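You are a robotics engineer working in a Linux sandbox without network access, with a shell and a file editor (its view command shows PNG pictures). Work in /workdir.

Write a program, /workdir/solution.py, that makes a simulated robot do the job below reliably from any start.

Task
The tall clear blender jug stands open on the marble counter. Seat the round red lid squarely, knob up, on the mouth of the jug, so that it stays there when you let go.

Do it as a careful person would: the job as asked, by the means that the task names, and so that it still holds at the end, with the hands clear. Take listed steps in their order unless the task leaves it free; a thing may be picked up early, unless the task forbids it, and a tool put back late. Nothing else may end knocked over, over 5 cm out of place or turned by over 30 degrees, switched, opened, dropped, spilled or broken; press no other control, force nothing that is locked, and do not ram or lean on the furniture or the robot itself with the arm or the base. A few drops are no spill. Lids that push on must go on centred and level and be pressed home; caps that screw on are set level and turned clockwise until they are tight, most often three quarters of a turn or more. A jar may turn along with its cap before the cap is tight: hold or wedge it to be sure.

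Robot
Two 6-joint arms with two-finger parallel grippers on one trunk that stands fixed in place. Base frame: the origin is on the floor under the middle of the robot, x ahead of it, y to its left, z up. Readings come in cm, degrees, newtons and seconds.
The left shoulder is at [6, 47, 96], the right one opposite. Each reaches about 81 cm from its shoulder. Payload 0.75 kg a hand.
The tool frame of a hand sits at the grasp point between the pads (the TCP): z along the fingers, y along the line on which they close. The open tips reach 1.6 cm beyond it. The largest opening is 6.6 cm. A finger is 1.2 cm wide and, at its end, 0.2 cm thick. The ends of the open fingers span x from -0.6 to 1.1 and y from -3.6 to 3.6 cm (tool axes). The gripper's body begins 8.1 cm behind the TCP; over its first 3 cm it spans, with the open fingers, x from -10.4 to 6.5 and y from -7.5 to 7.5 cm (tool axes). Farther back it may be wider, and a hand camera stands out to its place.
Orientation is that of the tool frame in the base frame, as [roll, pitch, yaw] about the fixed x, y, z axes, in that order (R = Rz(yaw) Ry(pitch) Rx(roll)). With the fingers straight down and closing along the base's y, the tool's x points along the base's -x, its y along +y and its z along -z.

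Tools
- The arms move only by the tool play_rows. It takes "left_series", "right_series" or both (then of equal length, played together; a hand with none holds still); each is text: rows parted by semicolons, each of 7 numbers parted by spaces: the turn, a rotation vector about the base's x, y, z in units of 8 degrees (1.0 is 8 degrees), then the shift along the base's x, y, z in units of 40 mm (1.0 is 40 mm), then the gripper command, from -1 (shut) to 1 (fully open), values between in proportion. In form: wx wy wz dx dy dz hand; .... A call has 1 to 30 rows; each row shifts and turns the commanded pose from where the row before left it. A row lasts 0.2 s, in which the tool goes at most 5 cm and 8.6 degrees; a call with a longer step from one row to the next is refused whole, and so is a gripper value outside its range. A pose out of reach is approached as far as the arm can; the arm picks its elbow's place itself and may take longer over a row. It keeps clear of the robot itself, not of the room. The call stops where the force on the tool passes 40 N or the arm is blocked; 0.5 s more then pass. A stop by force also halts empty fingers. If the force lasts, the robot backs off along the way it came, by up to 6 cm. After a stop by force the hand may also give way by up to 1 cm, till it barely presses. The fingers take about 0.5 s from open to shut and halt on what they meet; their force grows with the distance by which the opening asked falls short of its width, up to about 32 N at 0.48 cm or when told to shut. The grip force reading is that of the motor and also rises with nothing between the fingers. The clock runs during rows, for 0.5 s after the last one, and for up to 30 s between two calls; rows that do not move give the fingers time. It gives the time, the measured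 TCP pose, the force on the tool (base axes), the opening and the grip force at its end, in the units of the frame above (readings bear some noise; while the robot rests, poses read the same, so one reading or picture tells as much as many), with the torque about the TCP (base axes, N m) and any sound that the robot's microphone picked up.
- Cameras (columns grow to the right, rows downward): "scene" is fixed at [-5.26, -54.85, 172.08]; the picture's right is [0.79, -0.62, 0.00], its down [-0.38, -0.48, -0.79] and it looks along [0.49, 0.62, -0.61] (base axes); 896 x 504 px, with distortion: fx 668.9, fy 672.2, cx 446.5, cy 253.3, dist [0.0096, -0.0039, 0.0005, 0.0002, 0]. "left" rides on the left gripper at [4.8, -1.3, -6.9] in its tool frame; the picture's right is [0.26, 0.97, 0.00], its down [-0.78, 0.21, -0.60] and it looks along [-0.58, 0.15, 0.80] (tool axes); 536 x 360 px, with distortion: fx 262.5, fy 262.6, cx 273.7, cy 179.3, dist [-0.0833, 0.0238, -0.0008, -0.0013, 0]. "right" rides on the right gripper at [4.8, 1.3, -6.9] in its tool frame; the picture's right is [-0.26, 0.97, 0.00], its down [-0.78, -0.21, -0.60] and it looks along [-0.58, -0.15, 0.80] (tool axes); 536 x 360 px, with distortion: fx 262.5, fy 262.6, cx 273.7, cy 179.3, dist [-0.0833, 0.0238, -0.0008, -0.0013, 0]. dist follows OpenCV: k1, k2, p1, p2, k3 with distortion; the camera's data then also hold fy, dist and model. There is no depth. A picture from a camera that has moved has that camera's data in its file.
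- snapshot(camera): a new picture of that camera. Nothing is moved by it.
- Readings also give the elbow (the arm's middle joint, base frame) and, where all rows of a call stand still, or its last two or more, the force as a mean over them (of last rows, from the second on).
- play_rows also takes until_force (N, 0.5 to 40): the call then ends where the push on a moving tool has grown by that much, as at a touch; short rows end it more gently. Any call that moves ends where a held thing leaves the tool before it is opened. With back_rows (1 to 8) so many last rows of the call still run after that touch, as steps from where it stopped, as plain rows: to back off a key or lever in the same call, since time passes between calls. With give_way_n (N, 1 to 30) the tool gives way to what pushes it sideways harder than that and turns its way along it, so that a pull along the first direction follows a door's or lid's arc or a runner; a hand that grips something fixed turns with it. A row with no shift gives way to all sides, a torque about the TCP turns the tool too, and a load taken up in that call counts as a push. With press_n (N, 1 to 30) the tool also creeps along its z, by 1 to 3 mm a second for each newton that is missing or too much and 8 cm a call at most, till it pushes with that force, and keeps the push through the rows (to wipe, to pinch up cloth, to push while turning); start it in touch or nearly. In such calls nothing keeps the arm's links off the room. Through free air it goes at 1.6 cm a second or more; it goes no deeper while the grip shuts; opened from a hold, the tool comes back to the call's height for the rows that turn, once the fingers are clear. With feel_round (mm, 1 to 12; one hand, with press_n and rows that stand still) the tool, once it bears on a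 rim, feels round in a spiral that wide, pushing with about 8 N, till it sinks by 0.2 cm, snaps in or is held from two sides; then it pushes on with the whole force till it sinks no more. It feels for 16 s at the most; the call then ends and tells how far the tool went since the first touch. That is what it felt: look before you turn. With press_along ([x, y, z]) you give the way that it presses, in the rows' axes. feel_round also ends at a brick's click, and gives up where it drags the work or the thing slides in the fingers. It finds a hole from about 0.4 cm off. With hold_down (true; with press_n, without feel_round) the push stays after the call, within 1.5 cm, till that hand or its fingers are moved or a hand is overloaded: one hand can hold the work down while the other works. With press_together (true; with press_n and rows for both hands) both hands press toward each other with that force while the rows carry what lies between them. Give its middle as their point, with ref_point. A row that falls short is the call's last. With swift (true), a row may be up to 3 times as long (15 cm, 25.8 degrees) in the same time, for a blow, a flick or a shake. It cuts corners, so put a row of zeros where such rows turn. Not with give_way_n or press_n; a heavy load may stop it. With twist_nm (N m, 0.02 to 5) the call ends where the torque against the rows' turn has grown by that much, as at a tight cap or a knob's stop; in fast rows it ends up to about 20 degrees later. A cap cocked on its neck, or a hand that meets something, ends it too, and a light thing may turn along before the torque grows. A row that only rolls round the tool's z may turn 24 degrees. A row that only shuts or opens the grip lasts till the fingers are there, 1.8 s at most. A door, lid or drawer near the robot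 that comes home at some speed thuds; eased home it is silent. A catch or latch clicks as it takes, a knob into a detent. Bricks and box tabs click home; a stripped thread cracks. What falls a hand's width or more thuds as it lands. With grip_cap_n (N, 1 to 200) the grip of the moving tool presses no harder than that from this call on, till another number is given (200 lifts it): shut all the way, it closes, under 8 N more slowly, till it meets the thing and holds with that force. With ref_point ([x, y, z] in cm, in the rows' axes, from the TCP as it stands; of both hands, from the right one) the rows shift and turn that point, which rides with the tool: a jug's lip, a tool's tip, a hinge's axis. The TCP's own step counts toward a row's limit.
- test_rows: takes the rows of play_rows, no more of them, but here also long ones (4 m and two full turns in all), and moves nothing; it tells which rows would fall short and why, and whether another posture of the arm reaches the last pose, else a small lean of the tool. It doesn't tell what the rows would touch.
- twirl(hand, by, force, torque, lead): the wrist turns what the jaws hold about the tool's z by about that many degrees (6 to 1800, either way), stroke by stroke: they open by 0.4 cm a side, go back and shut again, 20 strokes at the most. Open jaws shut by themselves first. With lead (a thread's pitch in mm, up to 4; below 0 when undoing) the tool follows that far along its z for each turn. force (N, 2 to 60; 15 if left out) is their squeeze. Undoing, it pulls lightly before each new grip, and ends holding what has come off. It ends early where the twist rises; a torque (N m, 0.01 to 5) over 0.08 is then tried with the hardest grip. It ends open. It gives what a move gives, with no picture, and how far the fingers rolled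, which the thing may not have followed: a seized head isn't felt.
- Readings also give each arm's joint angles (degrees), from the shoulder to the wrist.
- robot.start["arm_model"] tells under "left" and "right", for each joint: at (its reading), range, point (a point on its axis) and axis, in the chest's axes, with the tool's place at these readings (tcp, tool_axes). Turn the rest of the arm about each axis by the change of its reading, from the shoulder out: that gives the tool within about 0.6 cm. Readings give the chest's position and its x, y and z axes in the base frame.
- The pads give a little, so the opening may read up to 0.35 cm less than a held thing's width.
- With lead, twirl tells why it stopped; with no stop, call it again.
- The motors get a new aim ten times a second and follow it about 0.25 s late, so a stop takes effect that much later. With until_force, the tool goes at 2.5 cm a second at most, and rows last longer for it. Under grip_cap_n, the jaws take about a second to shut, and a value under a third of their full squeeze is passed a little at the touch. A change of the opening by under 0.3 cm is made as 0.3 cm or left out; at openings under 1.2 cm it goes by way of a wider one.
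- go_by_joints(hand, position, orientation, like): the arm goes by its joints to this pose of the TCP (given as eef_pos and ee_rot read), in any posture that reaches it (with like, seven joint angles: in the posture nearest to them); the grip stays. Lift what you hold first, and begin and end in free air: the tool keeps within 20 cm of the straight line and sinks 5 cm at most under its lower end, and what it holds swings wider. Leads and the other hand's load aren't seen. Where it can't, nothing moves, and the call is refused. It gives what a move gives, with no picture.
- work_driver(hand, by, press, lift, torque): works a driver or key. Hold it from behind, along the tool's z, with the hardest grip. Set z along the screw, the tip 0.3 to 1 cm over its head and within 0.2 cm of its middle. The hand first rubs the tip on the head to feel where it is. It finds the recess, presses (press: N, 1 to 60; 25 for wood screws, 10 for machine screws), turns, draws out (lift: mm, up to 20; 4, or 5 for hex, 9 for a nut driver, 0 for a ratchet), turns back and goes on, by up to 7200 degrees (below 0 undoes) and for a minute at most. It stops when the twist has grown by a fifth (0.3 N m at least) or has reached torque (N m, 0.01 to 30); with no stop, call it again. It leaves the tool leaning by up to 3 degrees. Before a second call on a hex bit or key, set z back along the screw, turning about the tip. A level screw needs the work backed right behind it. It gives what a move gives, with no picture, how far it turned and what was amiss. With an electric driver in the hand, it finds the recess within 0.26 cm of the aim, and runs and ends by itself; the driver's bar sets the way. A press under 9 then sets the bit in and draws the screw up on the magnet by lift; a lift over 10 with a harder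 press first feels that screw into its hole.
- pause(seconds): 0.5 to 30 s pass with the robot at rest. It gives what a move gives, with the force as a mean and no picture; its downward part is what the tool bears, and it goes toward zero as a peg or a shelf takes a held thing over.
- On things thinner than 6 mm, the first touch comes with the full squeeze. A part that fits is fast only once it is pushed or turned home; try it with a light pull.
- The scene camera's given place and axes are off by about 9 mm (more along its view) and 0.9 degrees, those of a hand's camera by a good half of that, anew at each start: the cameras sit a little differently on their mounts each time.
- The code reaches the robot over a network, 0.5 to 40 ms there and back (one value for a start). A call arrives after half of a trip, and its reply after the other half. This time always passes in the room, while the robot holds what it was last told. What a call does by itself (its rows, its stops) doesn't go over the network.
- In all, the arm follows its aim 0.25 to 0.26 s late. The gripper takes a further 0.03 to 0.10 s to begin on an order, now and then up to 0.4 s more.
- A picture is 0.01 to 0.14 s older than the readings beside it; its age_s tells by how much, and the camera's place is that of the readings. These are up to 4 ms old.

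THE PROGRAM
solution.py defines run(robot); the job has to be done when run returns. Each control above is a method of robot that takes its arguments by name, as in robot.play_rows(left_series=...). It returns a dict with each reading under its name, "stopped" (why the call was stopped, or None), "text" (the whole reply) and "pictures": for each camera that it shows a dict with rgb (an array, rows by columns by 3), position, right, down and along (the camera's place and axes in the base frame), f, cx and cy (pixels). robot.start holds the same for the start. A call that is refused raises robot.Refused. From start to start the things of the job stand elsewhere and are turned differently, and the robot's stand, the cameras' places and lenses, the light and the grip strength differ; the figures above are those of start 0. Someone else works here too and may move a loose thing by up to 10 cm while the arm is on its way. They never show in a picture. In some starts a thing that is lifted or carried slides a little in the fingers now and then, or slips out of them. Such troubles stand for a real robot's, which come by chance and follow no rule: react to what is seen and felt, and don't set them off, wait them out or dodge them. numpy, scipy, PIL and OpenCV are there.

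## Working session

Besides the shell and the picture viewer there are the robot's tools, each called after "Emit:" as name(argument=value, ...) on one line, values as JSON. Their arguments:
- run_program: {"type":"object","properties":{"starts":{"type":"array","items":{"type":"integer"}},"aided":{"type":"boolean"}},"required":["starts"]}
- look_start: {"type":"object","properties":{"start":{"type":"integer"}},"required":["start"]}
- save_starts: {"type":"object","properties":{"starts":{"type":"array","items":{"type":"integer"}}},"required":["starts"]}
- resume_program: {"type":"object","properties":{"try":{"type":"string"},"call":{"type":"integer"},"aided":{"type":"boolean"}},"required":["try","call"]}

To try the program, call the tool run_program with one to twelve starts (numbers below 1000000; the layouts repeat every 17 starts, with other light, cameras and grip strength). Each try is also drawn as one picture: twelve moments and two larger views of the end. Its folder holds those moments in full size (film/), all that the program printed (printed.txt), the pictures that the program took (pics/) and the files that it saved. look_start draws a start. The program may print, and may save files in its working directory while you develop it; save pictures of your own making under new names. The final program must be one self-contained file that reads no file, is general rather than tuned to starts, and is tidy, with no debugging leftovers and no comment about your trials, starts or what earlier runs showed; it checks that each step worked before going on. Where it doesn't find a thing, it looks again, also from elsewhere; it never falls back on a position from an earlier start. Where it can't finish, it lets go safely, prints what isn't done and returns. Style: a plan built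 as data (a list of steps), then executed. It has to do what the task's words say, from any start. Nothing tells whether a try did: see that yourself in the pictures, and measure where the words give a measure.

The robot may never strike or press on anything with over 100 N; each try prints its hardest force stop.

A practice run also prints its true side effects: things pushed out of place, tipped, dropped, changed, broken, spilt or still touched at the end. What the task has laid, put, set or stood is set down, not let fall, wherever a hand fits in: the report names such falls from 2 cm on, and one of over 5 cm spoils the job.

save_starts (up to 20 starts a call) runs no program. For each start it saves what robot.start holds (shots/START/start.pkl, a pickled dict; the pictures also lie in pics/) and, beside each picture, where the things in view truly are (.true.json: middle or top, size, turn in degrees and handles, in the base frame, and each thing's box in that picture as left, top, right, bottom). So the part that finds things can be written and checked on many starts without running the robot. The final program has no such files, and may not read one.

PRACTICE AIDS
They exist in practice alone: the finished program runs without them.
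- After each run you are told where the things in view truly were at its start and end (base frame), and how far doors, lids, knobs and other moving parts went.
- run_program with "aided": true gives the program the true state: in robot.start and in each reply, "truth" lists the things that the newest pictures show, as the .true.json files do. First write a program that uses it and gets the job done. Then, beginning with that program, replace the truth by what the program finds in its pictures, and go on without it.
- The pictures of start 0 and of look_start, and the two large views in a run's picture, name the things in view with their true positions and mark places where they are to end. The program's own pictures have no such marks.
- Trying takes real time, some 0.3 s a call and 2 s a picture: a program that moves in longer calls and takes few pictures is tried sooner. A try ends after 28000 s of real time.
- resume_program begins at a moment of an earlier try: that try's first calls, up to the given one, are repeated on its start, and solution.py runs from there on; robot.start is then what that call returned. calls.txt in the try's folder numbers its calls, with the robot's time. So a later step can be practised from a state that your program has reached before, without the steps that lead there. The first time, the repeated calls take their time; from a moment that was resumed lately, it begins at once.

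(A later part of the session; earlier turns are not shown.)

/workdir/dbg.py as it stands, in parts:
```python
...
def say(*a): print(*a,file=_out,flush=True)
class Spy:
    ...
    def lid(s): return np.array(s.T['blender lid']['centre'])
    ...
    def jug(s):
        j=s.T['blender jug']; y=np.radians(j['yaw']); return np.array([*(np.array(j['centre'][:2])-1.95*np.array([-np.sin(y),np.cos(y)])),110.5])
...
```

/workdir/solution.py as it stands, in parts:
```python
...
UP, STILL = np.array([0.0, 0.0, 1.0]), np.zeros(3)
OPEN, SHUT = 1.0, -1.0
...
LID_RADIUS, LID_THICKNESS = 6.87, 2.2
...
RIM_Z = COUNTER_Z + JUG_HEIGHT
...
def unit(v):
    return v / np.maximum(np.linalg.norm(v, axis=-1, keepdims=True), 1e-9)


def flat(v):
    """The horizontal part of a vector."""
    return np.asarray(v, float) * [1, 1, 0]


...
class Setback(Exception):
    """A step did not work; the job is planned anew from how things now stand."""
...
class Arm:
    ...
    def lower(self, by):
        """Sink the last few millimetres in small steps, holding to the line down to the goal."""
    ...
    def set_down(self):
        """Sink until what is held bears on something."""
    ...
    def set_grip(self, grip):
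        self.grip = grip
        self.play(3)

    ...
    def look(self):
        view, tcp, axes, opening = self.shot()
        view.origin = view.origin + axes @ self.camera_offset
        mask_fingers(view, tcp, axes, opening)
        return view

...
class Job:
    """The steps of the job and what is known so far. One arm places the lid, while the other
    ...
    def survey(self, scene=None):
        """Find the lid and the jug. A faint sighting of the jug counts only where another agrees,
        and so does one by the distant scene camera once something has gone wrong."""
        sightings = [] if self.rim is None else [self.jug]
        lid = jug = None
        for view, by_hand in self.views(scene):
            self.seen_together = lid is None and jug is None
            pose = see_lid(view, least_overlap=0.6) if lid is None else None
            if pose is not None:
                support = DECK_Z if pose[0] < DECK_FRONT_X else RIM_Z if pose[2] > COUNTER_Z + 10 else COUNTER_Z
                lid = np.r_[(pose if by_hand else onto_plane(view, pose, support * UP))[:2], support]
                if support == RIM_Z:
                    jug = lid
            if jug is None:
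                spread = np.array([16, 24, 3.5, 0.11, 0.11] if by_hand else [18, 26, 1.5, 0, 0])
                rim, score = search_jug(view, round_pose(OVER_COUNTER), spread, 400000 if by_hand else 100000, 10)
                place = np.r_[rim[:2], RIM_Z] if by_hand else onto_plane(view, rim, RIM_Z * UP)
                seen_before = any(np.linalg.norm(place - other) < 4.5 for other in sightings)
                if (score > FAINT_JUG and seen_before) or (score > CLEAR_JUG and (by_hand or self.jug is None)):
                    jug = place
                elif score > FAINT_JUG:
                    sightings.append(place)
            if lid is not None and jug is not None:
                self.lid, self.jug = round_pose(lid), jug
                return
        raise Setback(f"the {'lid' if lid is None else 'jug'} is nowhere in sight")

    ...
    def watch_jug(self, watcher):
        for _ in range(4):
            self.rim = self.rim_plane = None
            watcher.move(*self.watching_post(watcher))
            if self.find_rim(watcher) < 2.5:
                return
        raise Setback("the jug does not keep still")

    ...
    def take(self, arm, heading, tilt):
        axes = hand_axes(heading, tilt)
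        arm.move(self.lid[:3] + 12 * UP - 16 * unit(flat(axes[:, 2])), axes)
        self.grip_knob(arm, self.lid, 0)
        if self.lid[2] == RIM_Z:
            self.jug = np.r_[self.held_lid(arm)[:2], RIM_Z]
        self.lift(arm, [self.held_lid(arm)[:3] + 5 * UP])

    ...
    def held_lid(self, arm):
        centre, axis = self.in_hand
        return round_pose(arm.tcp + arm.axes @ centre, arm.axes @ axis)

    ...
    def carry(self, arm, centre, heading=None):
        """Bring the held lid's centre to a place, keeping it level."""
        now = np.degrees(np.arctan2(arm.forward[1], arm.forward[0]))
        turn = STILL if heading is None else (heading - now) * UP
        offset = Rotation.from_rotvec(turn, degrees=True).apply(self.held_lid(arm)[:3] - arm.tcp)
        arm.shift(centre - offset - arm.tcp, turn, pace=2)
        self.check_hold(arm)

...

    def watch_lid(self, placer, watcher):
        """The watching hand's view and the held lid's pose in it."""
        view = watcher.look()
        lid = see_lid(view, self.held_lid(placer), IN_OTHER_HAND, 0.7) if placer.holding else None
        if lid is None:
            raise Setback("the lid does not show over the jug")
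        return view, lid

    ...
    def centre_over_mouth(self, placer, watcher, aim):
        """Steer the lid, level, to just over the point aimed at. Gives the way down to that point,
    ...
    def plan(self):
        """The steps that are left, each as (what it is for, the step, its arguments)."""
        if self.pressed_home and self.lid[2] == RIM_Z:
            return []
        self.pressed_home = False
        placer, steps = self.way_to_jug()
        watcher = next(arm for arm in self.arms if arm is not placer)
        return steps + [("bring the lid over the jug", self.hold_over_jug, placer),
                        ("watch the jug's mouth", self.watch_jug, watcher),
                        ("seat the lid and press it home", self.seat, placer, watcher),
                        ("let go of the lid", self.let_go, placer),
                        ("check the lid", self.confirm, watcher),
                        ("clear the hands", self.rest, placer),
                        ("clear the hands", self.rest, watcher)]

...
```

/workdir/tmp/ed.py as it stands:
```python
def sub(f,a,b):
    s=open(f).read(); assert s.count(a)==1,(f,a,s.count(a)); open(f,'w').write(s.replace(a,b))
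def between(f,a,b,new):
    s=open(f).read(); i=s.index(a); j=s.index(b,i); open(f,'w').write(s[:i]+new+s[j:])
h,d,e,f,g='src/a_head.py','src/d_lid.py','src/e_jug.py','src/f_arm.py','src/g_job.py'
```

View /workdir/tmp/m301.png

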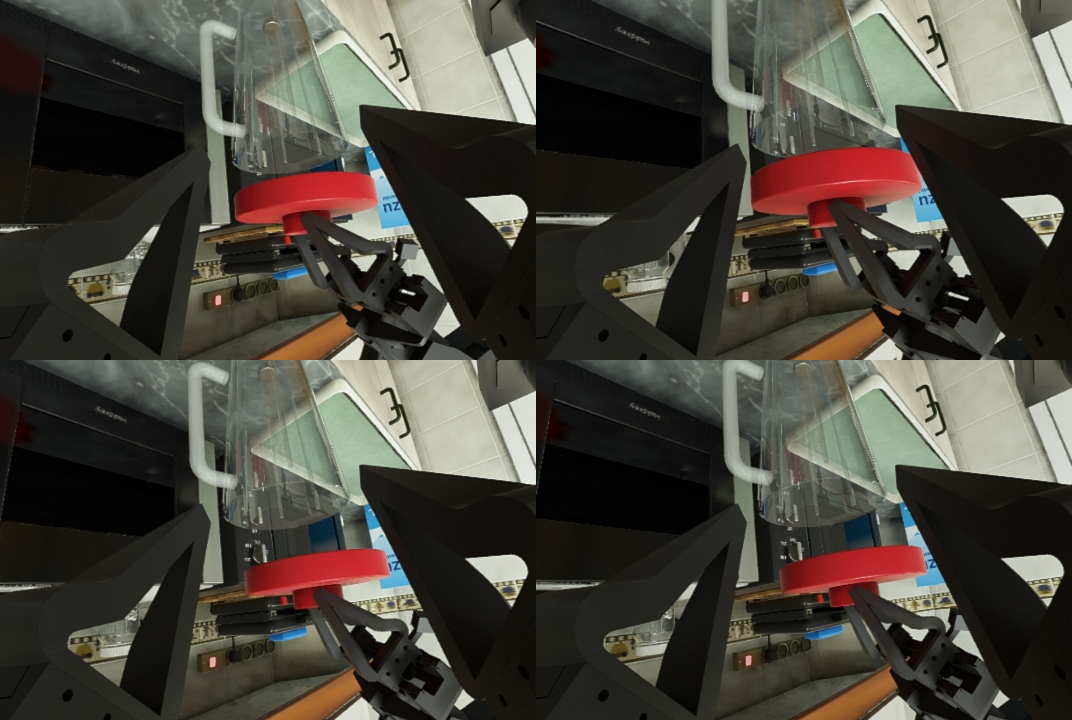

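```bash
cd /workdir && cat > tmp/e30.py <<'EOF'
import sys; sys.path.insert(0,'tmp')
from ed import *
sub(g,'''        if self.lid[2] == RIM_Z:
            self.jug = np.r_[self.held_lid(arm)[:2], RIM_Z]
''','')
sub(g,'''                    jug = lid
''','''                    jug = next((place for place in sightings if np.linalg.norm(place - lid) < LID_RADIUS), lid)
''')
sub(g,'''    def watch_lid(self, placer, watcher):
''','''    def watch_mouth(self, placer, watcher):
        """Measure the rim under the held lid. The lid may hide it, so it goes higher for a second look."""
        try:
            self.watch_jug(watcher)
        except Setback:
            self.carry(placer, self.held_lid(placer)[:3] + 3 * UP)
            self.watch_jug(watcher)

    def watch_lid(self, placer, watcher):
''')
sub(g,'''self.watch_jug, watcher),''','''self.watch_mouth, placer, watcher),''')
EOF
python3 tmp/e30.py && cat > tmp/x_rim.py <<'EOF'


# ---- development only: leave the lid loose and off-centre on the rim once
_seat=Job.seat
def _seat_once(self,placer,watcher):
    if getattr(self,'_done',0): return _seat(self,placer,watcher)
    self._done=1
    sight=unit(flat(self.jug-watcher.tcp))
    a=np.random.default_rng(int(abs(self.jug[0])*1000)).uniform(0,6.28)
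    aim=2.8*(np.cos(a)*sight+np.sin(a)*np.cross(UP,sight))
    say('TEST aim',aim.round(1))
    w=self.centre_over_mouth(placer,watcher,aim)
    placer.lower(w+0.3*UP) if w is not None else placer.set_down()
    placer.set_grip(OPEN)
    raise Setback('test: lid left on the rim')
Job.seat=_seat_once
EOF
./mk.sh dbg.py tmp/x_rim.py && cat mk.sh && tail -18 solution.py | head -5
```

```text
#!/bin/sh
cat src/a_head.py src/b_geom.py src/c_fingers.py src/d_lid.py src/e_jug.py src/f_arm.py src/g_job.py "$@" > solution.py && python3 -m pyflakes solution.py 2>/dev/null; python3 -c "import ast;ast.parse(open('solution.py').read())"
    if clearance in (1.1,0.08): say('   WAY',clearance,np.round([w@arm.forward,w@np.cross(UP,arm.forward),w[2]],2))
    return w


# ---- development only: leave the lid loose and off-centre on the rim once
```

Emit:
run_program(starts=[12,15,1,3,5,13], aided=true)

```text
start 12: the program ran to its end; ended at 186 s after 198 calls; force stops 1, the hardest at 40 N; side effects: none; picture: runs/032_start12/film.png
truly, at the start (base frame, cm): blender lid middle [42.3, -17.0, 92.0], turned 179.0 degrees; blender jug middle [41.6, 7.3, 100.3], turned -179.0 degrees; wine bottle cap middle [45.5, -49.5, 121.1], turned -90.0 degrees; wine bottle middle [45.5, -49.5, 106.3], turned -90.0 degrees; kitchen roll middle [45.0, -37.0, 102.7], turned -90.0 degrees; wine cooler middle [45.5, -49.5, 99.5], turned -90.0 degrees; kitchen roll stand middle [45.0, -37.0, 106.7], turned -90.0 degrees; air fryer timer middle [59.7, -49.5, 114.0], turned to 0.0 degrees (shut 0.0, open 240.0); pale green towel middle [45.3, 41.5, 90.7], its own corners [[36.8, 63.2, 90.7], [36.8, 19.8, 90.7], [53.8, 19.9, 90.7], [53.7, 63.1, 90.7]], 100% lying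 open; white tray middle [45.3, 42.5, 91.3], turned -90.0 degrees; mini oven door middle [58.3, 41.2, 106.1], turned to 0.0 degrees (shut 0.0, open 80.0); air fryer heat dial middle [59.7, -39.5, 114.0], turned to 0.0 degrees (shut 0.0, open 270.0); sandwich press switch middle [61.0, 30.0, 119.1], turned to -0.0 degrees (shut 0.0, open 20.0); microwave start key middle [57.6, -24.8, 106.5], slid to -0.0 (shut 0.0, open 0.3); microwave stop key middle [57.6, -24.8, 102.5], slid to -0.0 (shut 0.0, open 0.3); mini oven heat dial middle [57.2, 20.7, 111.0], turned to 0.0 degrees (shut 0.0, open 250.0)
truly, at the end (base frame, cm): blender lid middle [41.7, 9.1, 112.5], turned -128.0 degrees; blender jug middle [41.7, 7.2, 100.3], turned -179.0 degrees; kitchen roll middle [45.0, -37.0, 102.7], turned -90.0 degrees; kitchen roll stand middle [45.0, -37.0, 106.7], turned -90.0 degrees; wine bottle cap middle [45.5, -49.5, 121.1], turned -90.0 degrees; wine bottle middle [45.5, -49.5, 106.3], turned -90.0 degrees; wine cooler middle [45.5, -49.5, 99.5], turned -90.0 degrees; pale green towel middle [45.3, 41.5, 90.7], its own corners [[36.8, 63.2, 90.7], [36.8, 19.8, 90.7], [53.8, 19.9, 90.7], [53.7, 63.1, 90.7]], 100% lying open; white tray middle [45.3, 42.5, 91.3], turned -90.0 degrees
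truly, parts that move: air fryer timer turns from 0 (shut) to 240 (open) degrees: 0 at the start, 0 to 0 on the way, 0 at the end; mini oven door turns from 0 (shut) to 80 (open) degrees: 0 at the start, 0 to 0 on the way, 0 at the end; air fryer heat dial turns from 0 (shut) to 270 (open) degrees: 0 at the start, 0 to 0 on the way, 0 at the end; sandwich press switch turns from 0 (shut) to 20 (open) degrees: -0 at the start, -0 to -0 on the way, -0 at the end; microwave start key slides from 0 (shut) to 3 (open) mm: -0 at the start, -0 to -0 on the way, -0 at the end; microwave stop key slides from 0 (shut) to 3 (open) mm: -0 at the start, -0 to -0 on the way, -0 at the end; mini oven heat dial turns from 0 (shut) to 250 (open) degrees: 0 at the start, 0 to 0 on the way, 0 at the end; mini oven mode dial turns from 0 (shut) to 120 (open) degrees: 0 at the start, 0 to 0 on the way, 0 at the end
Could not seat the lid and press it home: test: lid left on the rim.
The lid is pressed home on the jug.

start 15: the program ran to its end; ended at 219 s after 204 calls; force stops 0; side effects: none; picture: runs/032_start15/film.png
truly, at the start (base frame, cm): blender lid middle [47.7, -9.7, 92.0], turned 80.0 degrees; blender jug middle [45.6, 7.1, 100.3], turned 96.0 degrees; wine bottle middle [45.5, -44.5, 106.3], turned -90.0 degrees; wine cooler middle [45.5, -44.5, 99.5], turned -90.0 degrees; kitchen roll middle [45.0, -32.0, 102.7], turned -90.0 degrees; kitchen roll stand middle [45.0, -32.0, 106.7], turned -90.0 degrees; pale green towel middle [45.3, 46.5, 90.7], its own corners [[36.8, 68.2, 90.7], [36.8, 24.8, 90.7], [53.8, 24.9, 90.7], [53.7, 68.1, 90.7]], 100% lying open; white tray middle [45.3, 47.5, 91.3], turned -90.0 degrees; mini oven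 door middle [58.3, 46.2, 106.1], turned to 0.0 degrees (shut 0.0, open 80.0); air fryer heat dial middle [59.7, -34.5, 114.0], turned to 0.0 degrees (shut 0.0, open 270.0); sandwich press switch middle [61.0, 35.0, 119.1], turned to -0.0 degrees (shut 0.0, open 20.0); mini oven heat dial middle [57.2, 25.7, 111.0], turned to 0.0 degrees (shut 0.0, open 250.0); mini oven mode dial middle [57.2, 25.7, 104.0], turned to 0.0 degrees (shut 0.0, open 120.0); mini oven timer middle [57.2, 25.7, 97.0], turned to 0.0 degrees (shut 0.0, open 240.0); microwave start key middle [57.6, -19.8, 106.5], slid to -0.0 (shut 0.0, open 0.3); sandwich press lid middle [70.0, 42.5, 124.1], turned to -0.0 degrees (shut 0.0, open 48.0)
truly, at the end (base frame, cm): blender lid middle [47.6, 7.4, 112.5], turned 70.0 degrees; blender jug middle [45.6, 7.2, 100.3], turned 98.0 degrees; kitchen roll middle [45.0, -32.0, 102.7], turned -90.0 degrees; kitchen roll stand middle [45.0, -32.0, 106.7], turned -90.0 degrees; wine bottle cap middle [45.5, -44.5, 121.1], turned -90.0 degrees; wine bottle middle [45.5, -44.5, 106.3], turned -90.0 degrees; wine cooler middle [45.5, -44.5, 99.5], turned -90.0 degrees
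truly, parts that move: mini oven door turns from 0 (shut) to 80 (open) degrees: 0 at the start, 0 to 0 on the way, 0 at the end; air fryer heat dial turns from 0 (shut) to 270 (open) degrees: 0 at the start, 0 to 0 on the way, 0 at the end; sandwich press switch turns from 0 (shut) to 20 (open) degrees: -0 at the start, -0 to -0 on the way, -0 at the end; mini oven heat dial turns from 0 (shut) to 250 (open) degrees: 0 at the start, 0 to 0 on the way, 0 at the end; mini oven mode dial turns from 0 (shut) to 120 (open) degrees: 0 at the start, 0 to 0 on the way, 0 at the end; mini oven timer turns from 0 (shut) to 240 (open) degrees: 0 at the start, 0 to 0 on the way, 0 at the end; microwave start key slides from 0 (shut) to 3 (open) mm: -0 at the start, -0 to -0 on the way, -0 at the end; sandwich press lid turns from 0 (shut) to 48 (open) degrees: -0 at the start, -0 to -0 on the way, -0 at the end
Could not pick up the lid: the lid has moved.
Could not seat the lid and press it home: test: lid left on the rim.
The lid is pressed home on the jug.

start 1: the program ran to its end; ended at 190 s after 174 calls; force stops 0; side effects: none; picture: runs/032_start1/film.png
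truly, at the start (base frame, cm): blender lid middle [50.2, -14.4, 92.0], turned 86.0 degrees; blender jug middle [47.8, 4.6, 100.3], turned 87.0 degrees; wine bottle cap middle [50.5, -49.5, 121.1], turned -90.0 degrees; wine bottle middle [50.5, -49.5, 106.3], turned -90.0 degrees; kitchen roll middle [50.0, -37.0, 102.7], turned -90.0 degrees; wine cooler middle [50.5, -49.5, 99.5], turned -90.0 degrees; kitchen roll stand middle [50.0, -37.0, 106.7], turned -90.0 degrees; pale green towel middle [50.3, 41.5, 90.7], its own corners [[41.8, 63.2, 90.7], [41.8, 19.8, 90.7], [58.8, 19.9, 90.7], [58.7, 63.1, 90.7]], 100% lying open; white tray middle [50.3, 42.5, 91.3], turned -90.0 degrees; mini oven door middle [63.3, 41.2, 106.1], turned to 0.0 degrees (shut 0.0, open 80.0); air fryer heat dial middle [64.7, -39.5, 114.0], turned to 0.0 degrees (shut 0.0, open 270.0); sandwich press switch middle [66.0, 30.0, 119.1], turned to -0.0 degrees (shut 0.0, open 20.0); microwave start key middle [62.6, -24.8, 106.5], slid to -0.0 (shut 0.0, open 0.3); water box tap button middle [40.4, 80.5, 95.7], slid to -0.0 (shut 0.0, open 0.4); microwave stop key middle [62.6, -24.8, 102.5], slid to -0.0 (shut 0.0, open 0.3); water box middle [50.0, 80.5, 104.5], turned -90.0 degrees
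truly, at the end (base frame, cm): blender lid middle [49.7, 4.6, 112.5], turned 92.0 degrees; blender jug middle [47.8, 4.6, 100.3], turned 88.0 degrees; kitchen roll middle [50.0, -37.0, 102.7], turned -90.0 degrees; kitchen roll stand middle [50.0, -37.0, 106.7], turned -90.0 degrees
truly, parts that move: mini oven door turns from 0 (shut) to 80 (open) degrees: 0 at the start, 0 to 0 on the way, 0 at the end; air fryer heat dial turns from 0 (shut) to 270 (open) degrees: 0 at the start, 0 to 0 on the way, 0 at the end; sandwich press switch turns from 0 (shut) to 20 (open) degrees: -0 at the start, -0 to -0 on the way, -0 at the end; microwave start key slides from 0 (shut) to 3 (open) mm: -0 at the start, -0 to -0 on the way, -0 at the end; water box tap button slides from 0 (shut) to 4 (open) mm: -0 at the start, -0 to -0 on the way, -0 at the end; microwave stop key slides from 0 (shut) to 3 (open) mm: -0 at the start, -0 to -0 on the way, -0 at the end; mini oven heat dial turns from 0 (shut) to 250 (open) degrees: 0 at the start, 0 to 0 on the way, 0 at the end; mini oven mode dial turns from 0 (shut) to 120 (open) degrees: 0 at the start, 0 to 0 on the way, 0 at the end
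Could not take the lid: the lid has moved.
Could not seat the lid and press it home: test: lid left on the rim.
The lid is pressed home on the jug.

start 3: the program ran to its end; ended at 195 s after 177 calls; force stops 0; side effects: none; picture: runs/032_start3/film.png
truly, at the start (base frame, cm): blender lid middle [49.5, -14.4, 92.0], turned -151.0 degrees; blender jug middle [52.9, 3.0, 100.3], turned -90.0 degrees; wine bottle middle [50.5, -49.5, 106.3], turned -90.0 degrees; kitchen roll middle [50.0, -37.0, 102.7], turned -90.0 degrees; wine cooler middle [50.5, -49.5, 99.5], turned -90.0 degrees; kitchen roll stand middle [50.0, -37.0, 106.7], turned -90.0 degrees; pale green towel middle [50.3, 41.5, 90.7], its own corners [[41.8, 63.2, 90.7], [41.8, 19.8, 90.7], [58.8, 19.9, 90.7], [58.7, 63.1, 90.7]], 100% lying open; white tray middle [50.3, 42.5, 91.3], turned -90.0 degrees; mini oven door middle [63.3, 41.2, 106.1], turned to 0.0 degrees (shut 0.0, open 80.0); air fryer heat dial middle [64.7, -39.5, 114.0], turned to 0.0 degrees (shut 0.0, open 270.0); sandwich press switch middle [66.0, 30.0, 119.1], turned to -0.0 degrees (shut 0.0, open 20.0); water box tap button middle [40.4, 80.5, 95.7], slid to -0.0 (shut 0.0, open 0.4); microwave start key middle [62.6, -24.8, 106.5], slid to -0.0 (shut 0.0, open 0.3); water box middle [50.0, 80.5, 104.5], turned -90.0 degrees; microwave stop key middle [62.6, -24.8, 102.5], slid to -0.0 (shut 0.0, open 0.3); mini oven heat dial middle [62.2, 20.7, 111.0], turned to 0.0 degrees (shut 0.0, open 250.0)
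truly, at the end (base frame, cm): blender lid middle [51.0, 3.1, 112.5], turned -102.0 degrees; blender jug middle [53.0, 3.1, 100.3], turned -89.0 degrees; kitchen roll middle [50.0, -37.0, 102.7], turned -90.0 degrees; kitchen roll stand middle [50.0, -37.0, 106.7], turned -90.0 degrees
truly, parts that move: mini oven door turns from 0 (shut) to 80 (open) degrees: 0 at the start, 0 to 0 on the way, 0 at the end; air fryer heat dial turns from 0 (shut) to 270 (open) degrees: 0 at the start, 0 to 0 on the way, 0 at the end; sandwich press switch turns from 0 (shut) to 20 (open) degrees: -0 at the start, -0 to -0 on the way, -0 at the end; water box tap button slides from 0 (shut) to 4 (open) mm: -0 at the start, -0 to -0 on the way, -0 at the end; microwave start key slides from 0 (shut) to 3 (open) mm: -0 at the start, -0 to -0 on the way, -0 at the end; microwave stop key slides from 0 (shut) to 3 (open) mm: -0 at the start, -0 to -0 on the way, -0 at the end; mini oven heat dial turns from 0 (shut) to 250 (open) degrees: 0 at the start, 0 to 0 on the way, 0 at the end; mini oven mode dial turns from 0 (shut) to 120 (open) degrees: 0 at the start, 0 to 0 on the way, 0 at the end
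Could not take the lid: the right arm stopped in row 3 (right hand): the held thing left the tool; the commanded pose is now the measured one.
Could not seat the lid and press it home: test: lid left on the rim.
The lid is pressed home on the jug.

start 5: the program ran to its end; ended at 152 s after 147 calls; force stops 0; side effects: none; picture: runs/032_start5/film.png
truly, at the start (base frame, cm): blender lid middle [45.3, -10.9, 92.0], turned -8.0 degrees; blender jug middle [46.3, 8.5, 100.3], turned 108.0 degrees; wine bottle cap middle [45.5, -44.5, 121.1], turned -90.0 degrees; wine bottle middle [45.5, -44.5, 106.3], turned -90.0 degrees; wine cooler middle [45.5, -44.5, 99.5], turned -90.0 degrees; kitchen roll middle [45.0, -32.0, 102.7], turned -90.0 degrees; kitchen roll stand middle [45.0, -32.0, 106.7], turned -90.0 degrees; pale green towel middle [45.3, 46.5, 90.7], its own corners [[36.8, 68.2, 90.7], [36.8, 24.8, 90.7], [53.8, 24.9, 90.7], [53.7, 68.1, 90.7]], 100% lying open; white tray middle [45.3, 47.5, 91.3], turned -90.0 degrees; air fryer timer middle [59.7, -44.5, 114.0], turned to 0.0 degrees (shut 0.0, open 240.0); mini oven door middle [58.3, 46.2, 106.1], turned to 0.0 degrees (shut 0.0, open 80.0); air fryer heat dial middle [59.7, -34.5, 114.0], turned to 0.0 degrees (shut 0.0, open 270.0); sandwich press switch middle [61.0, 35.0, 119.1], turned to -0.0 degrees (shut 0.0, open 20.0); mini oven heat dial middle [57.2, 25.7, 111.0], turned to 0.0 degrees (shut 0.0, open 250.0); mini oven mode dial middle [57.2, 25.7, 104.0], turned to 0.0 degrees (shut 0.0, open 120.0); mini oven timer middle [57.2, 25.7, 97.0], turned to 0.0 degrees (shut 0.0, open 240.0)
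truly, at the end (base frame, cm): blender lid middle [48.2, 9.1, 112.5], turned -18.0 degrees; blender jug middle [46.4, 8.5, 100.3], turned 108.0 degrees; kitchen roll middle [45.0, -32.0, 102.7], turned -90.0 degrees; kitchen roll stand middle [45.0, -32.0, 106.7], turned -90.0 degrees; wine bottle cap middle [45.5, -44.5, 121.1], turned -90.0 degrees; wine bottle middle [45.5, -44.5, 106.3], turned -90.0 degrees; wine cooler middle [45.5, -44.5, 99.5], turned -90.0 degrees
truly, parts that move: air fryer timer turns from 0 (shut) to 240 (open) degrees: 0 at the start, 0 to 0 on the way, 0 at the end; mini oven door turns from 0 (shut) to 80 (open) degrees: 0 at the start, 0 to 0 on the way, 0 at the end; air fryer heat dial turns from 0 (shut) to 270 (open) degrees: 0 at the start, 0 to 0 on the way, 0 at the end; sandwich press switch turns from 0 (shut) to 20 (open) degrees: -0 at the start, -0 to -0 on the way, -0 at the end; mini oven heat dial turns from 0 (shut) to 250 (open) degrees: 0 at the start, 0 to 0 on the way, 0 at the end; mini oven mode dial turns from 0 (shut) to 120 (open) degrees: 0 at the start, 0 to 0 on the way, 0 at the end; mini oven timer turns from 0 (shut) to 240 (open) degrees: 0 at the start, 0 to 0 on the way, 0 at the end; sandwich press lid turns from 0 (shut) to 48 (open) degrees: -0 at the start, -0 to -0 on the way, -0 at the end
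Could not seat the lid and press it home: test: lid left on the rim.
The lid is pressed home on the jug.

start 13: the program ran to its end; ended at 311 s after 315 calls; force stops 1, the hardest at 40 N; side effects: none; picture: runs/032_start13/film.png
truly, at the start (base frame, cm): blender lid middle [43.4, -14.6, 92.0], turned 175.0 degrees; blender jug middle [44.0, 5.2, 100.3], turned 166.0 degrees; wine bottle cap middle [45.5, -49.5, 121.1], turned -90.0 degrees; wine bottle middle [45.5, -49.5, 106.3], turned -90.0 degrees; kitchen roll middle [45.0, -37.0, 102.7], turned -90.0 degrees; wine cooler middle [45.5, -49.5, 99.5], turned -90.0 degrees; kitchen roll stand middle [45.0, -37.0, 106.7], turned -90.0 degrees; pale green towel middle [45.3, 41.5, 90.7], its own corners [[36.8, 63.2, 90.7], [36.8, 19.8, 90.7], [53.8, 19.9, 90.7], [53.7, 63.1, 90.7]], 100% lying open; air fryer timer middle [59.7, -49.5, 114.0], turned to 0.0 degrees (shut 0.0, open 240.0); white tray middle [45.3, 42.5, 91.3], turned -90.0 degrees; mini oven door middle [58.3, 41.2, 106.1], turned to 0.0 degrees (shut 0.0, open 80.0); air fryer heat dial middle [59.7, -39.5, 114.0], turned to 0.0 degrees (shut 0.0, open 270.0); sandwich press switch middle [61.0, 30.0, 119.1], turned to -0.0 degrees (shut 0.0, open 20.0); microwave start key middle [57.6, -24.8, 106.5], slid to -0.0 (shut 0.0, open 0.3); microwave stop key middle [57.6, -24.8, 102.5], slid to -0.0 (shut 0.0, open 0.3); mini oven heat dial middle [57.2, 20.7, 111.0], turned to 0.0 degrees (shut 0.0, open 250.0)
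truly, at the end (base frame, cm): blender lid middle [44.5, 7.1, 112.5], turned -138.0 degrees; blender jug middle [44.0, 5.2, 100.3], turned 166.0 degrees; kitchen roll middle [45.0, -37.0, 102.7], turned -90.0 degrees; kitchen roll stand middle [45.0, -37.0, 106.7], turned -90.0 degrees; wine bottle cap middle [45.5, -49.5, 121.1], turned -90.0 degrees; wine bottle middle [45.5, -49.5, 106.3], turned -90.0 degrees; wine cooler middle [45.5, -49.5, 99.5], turned -90.0 degrees; pale green towel middle [45.3, 41.5, 90.7], its own corners [[36.8, 63.2, 90.7], [36.8, 19.8, 90.7], [53.8, 19.9, 90.7], [53.7, 63.1, 90.7]], 100% lying open; white tray middle [45.3, 42.5, 91.3], turned -90.0 degrees
truly, parts that move: air fryer timer turns from 0 (shut) to 240 (open) degrees: 0 at the start, 0 to 0 on the way, 0 at the end; mini oven door turns from 0 (shut) to 80 (open) degrees: 0 at the start, 0 to 0 on the way, 0 at the end; air fryer heat dial turns from 0 (shut) to 270 (open) degrees: 0 at the start, 0 to 0 on the way, 0 at the end; sandwich press switch turns from 0 (shut) to 20 (open) degrees: -0 at the start, -0 to -0 on the way, -0 at the end; microwave start key slides from 0 (shut) to 3 (open) mm: -0 at the start, -0 to -0 on the way, -0 at the end; microwave stop key slides from 0 (shut) to 3 (open) mm: -0 at the start, -0 to -0 on the way, -0 at the end; mini oven heat dial turns from 0 (shut) to 250 (open) degrees: 0 at the start, 0 to 0 on the way, 0 at the end; mini oven mode dial turns from 0 (shut) to 120 (open) degrees: 0 at the start, 0 to 0 on the way, 0 at the end
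Could not raise the lid: the right arm stopped in row 1 (right hand): the held thing left the tool; the commanded pose is now the measured one.
Could not take the lid: the lid has moved.
Could not seat the lid and press it home: test: lid left on the rim.
The lid is pressed home on the jug.
```

```bash
cd /workdir && python3 tmp/sum3.py 'runs/032_*' | cut -c1-900; for s in 12 15 1 3 5 13; do echo "== $s"; sed -n '/TEST aim/,$p' runs/032_start$s/trace.txt | grep -E "TEST|SURVEY|JUGSCORE|STEP watch" | tr -s ' ' | cut -c1-60 | tr '\n' ';'; echo; done
```

```text
032_start1 | take r 0 62: SB<take the lid has moved> | take r 44 62: 0.0 -0.0 -0.1 -0.0 -0.1 -0.1 over -0.1 o o o | take l -44.3 50: 0.1 0.1 over 0.1 seat o o o SNAP(true 0.05 0.30; J4 58; Fz 13.7)
032_start12 | take r 0 62: 0.1 0.1 0.1 0.1 0.1 0.1 over 0.2 o o o o | take l -47.5 44: 0.1 0.1 over 0.1 seat o o o o 40N FAILEDPRESS(true 0.53 0.25; plane yes) 0.1 0.1 o o o o SNAP(true 0.13 -0.15; J4 79; Fz 12.1)
032_start13 | take r 0 62: 0.1 0.1 0.1 SLIP(z 98.65) SB<lift the right arm stopped in row 1 (right hand): the held thing left > | take r 0 62: SB<take the lid has moved> | take r 0 62: 0.1 2.2 SLIP(z 96.59) REGRIP 0.1 0.1 0.1 0.1 0.8 0.8 0.8 REGRIP 0.1 0.1 0.1 0.0 0.0 over 0.0 o o o o o o | take l -45.2 44: 0.1 0.1 over 0.2 seat o o o o 40N FAILEDPRESS(true 0.03 -0.39; plane yes) 0.1 0.1 o o o o SNAP(true 0.23 0.11; J4 61; Fz 18.6)
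032_start15 | take r 4 40: SB<take the lid has moved> | take r 0 40: 0.2 0.2 0.2 | take l -28 62: 0.1 0.1 0.0 0.0 0.1 0.1 over 0.1 o o o o | take l -44.1 44: 0.2 0.2 over 0.2 seat o o o o SNAP(true -0.04 0.20; J4 58; Fz 10.7)
032_start3 | take r 0 60: 0.1 SLIP(z 96.64) SB<lift the right arm stopped in row 3 (right hand): the held thing left > | take r 0 60: 0.0 0.0 0.0 0.0 0.0 -0.0 over 0.4 o o o | take l -40.2 62: -0.0 -0.0 over 0.0 seat o o o o SNAP(true -0.15 -0.20; J4 67; Fz 20.4)
032_start5 | take l -24 62: 0.3 0.3 0.2 0.2 0.2 0.3 over 0.3 o o o | take l -42.3 44: 0.0 0.0 over 0.1 seat o o o o SNAP(true 0.05 0.10; J4 67; Fz 11.6)
== 12
TEST aim [-2.5 1.3 0. ];SURVEY [ 38.7 9.5 110.5] [ 41.2 8.5 110.5];STEP watch_jug right;JUGSCORE 0.63 [ 4.1870e+01 1.0270e+01 1.1103e+02 3.0000e-02 ;JUGSCORE 0.59 [ 4.1540e+01 9.5700e+00 1.1113e+02 4.0000e-02 ;
== 15
TEST aim [-1.9 -2. 0. ];SURVEY [ 45.9 3. 110.5] [ 46.9 7.4 110.5];STEP watch_jug right;JUGSCORE 0.57 [ 4.7200e+01 7.5300e+00 1.1069e+02 4.0000e-02 ;
== 1
TEST aim [ 0.7 -2.7 0. ];SURVEY [ 47.9 4.3 110.5] [ 50. 4. 110.5];STEP watch_jug right;JUGSCORE 0.48 [5.0030e+01 4.4000e+00 1.0998e+02 0.0000e+00 1;
== 3
TEST aim [ 2.7 0.9 -0. ];SURVEY [ 56.7 4.2 110.5] [ 56.7 4.2 110.5];STEP watch_jug right;JUGSCORE 0.59 [ 5.1300e+01 2.3800e+00 1.1024e+02 8.0000e-02 ;JUGSCORE 0.56 [ 5.118e+01 2.000e+00 1.100e+02 8.000e-02 -4.0;
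== 5
TEST aim [-1.7 2.2 0. ];SURVEY [ 47.3 13.7 110.5] [ 48.3 8.5 110.5];STEP watch_jug right;JUGSCORE 0.64 [ 4.8380e+01 8.3900e+00 1.0929e+02 7.0000e-02 ;
== 13
TEST aim [-2.3 -1.6 0. ];SURVEY [ 40.9 7.1 110.5] [ 45.5 7.3 110.5];STEP watch_jug right;JUGSCORE 0.67 [ 4.517e+01 7.420e+00 1.105e+02 3.000e-02 -4.0;JUGSCORE 0.69 [ 4.5150e+01 7.5500e+00 1.1042e+02 1.0000e-02 ;
```

```bash
cd /workdir && python3 - <<'EOF'
import sys; sys.path.insert(0,'tmp')
from ed import *
sub(g,'''                    jug = next((place for place in sightings if np.linalg.norm(place - lid) < LID_RADIUS), lid)
''','''                    jug = next((place for place in sightings if np.linalg.norm(place - lid) < 10), lid)
''')
sub(g,'''        """Find the lid and the jug. A faint sighting of the jug counts only where another agrees,
        and so does one by the distant scene camera once something has gone wrong."""''','''        """Find the lid and the jug. A faint sighting of the jug counts only where another agrees,
        and so does one by the distant scene camera once something has gone wrong. A lid that lies
        at the height of the rim shows where the jug is."""''')
EOF
./mk.sh && cp -r src src_v30 && cp solution.py tmp/final_v30.py && md5sum solution.py && awk 'length>120' solution.py | wc -l; grep -cE "truth|open\(|pickle|say\(" solution.py; diff tmp/final_v29.py solution.py
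```

```text
593f63e93f6a71642aaa1a2f5a26e0ed  solution.py
0
0
657c657,658
<         and so does one by the distant scene camera once something has gone wrong."""
---
>         and so does one by the distant scene camera once something has gone wrong. A lid that lies
>         at the height of the rim shows where the jug is."""
667c668
<                     jug = lid
---
>                     jug = next((place for place in sightings if np.linalg.norm(place - lid) < 10), lid)
755,756d755
<         if self.lid[2] == RIM_Z:
<             self.jug = np.r_[self.held_lid(arm)[:2], RIM_Z]
880a880,887
>     def watch_mouth(self, placer, watcher):
>         """Measure the rim under the held lid. The lid may hide it, so it goes higher for a second look."""
>         try:
>             self.watch_jug(watcher)
>         except Setback:
>             self.carry(placer, self.held_lid(placer)[:3] + 3 * UP)
>             self.watch_jug(watcher)
> 
1024c1031
<                         ("watch the jug's mouth", self.watch_jug, watcher),
---
>                         ("watch the jug's mouth", self.watch_mouth, placer, watcher),
```

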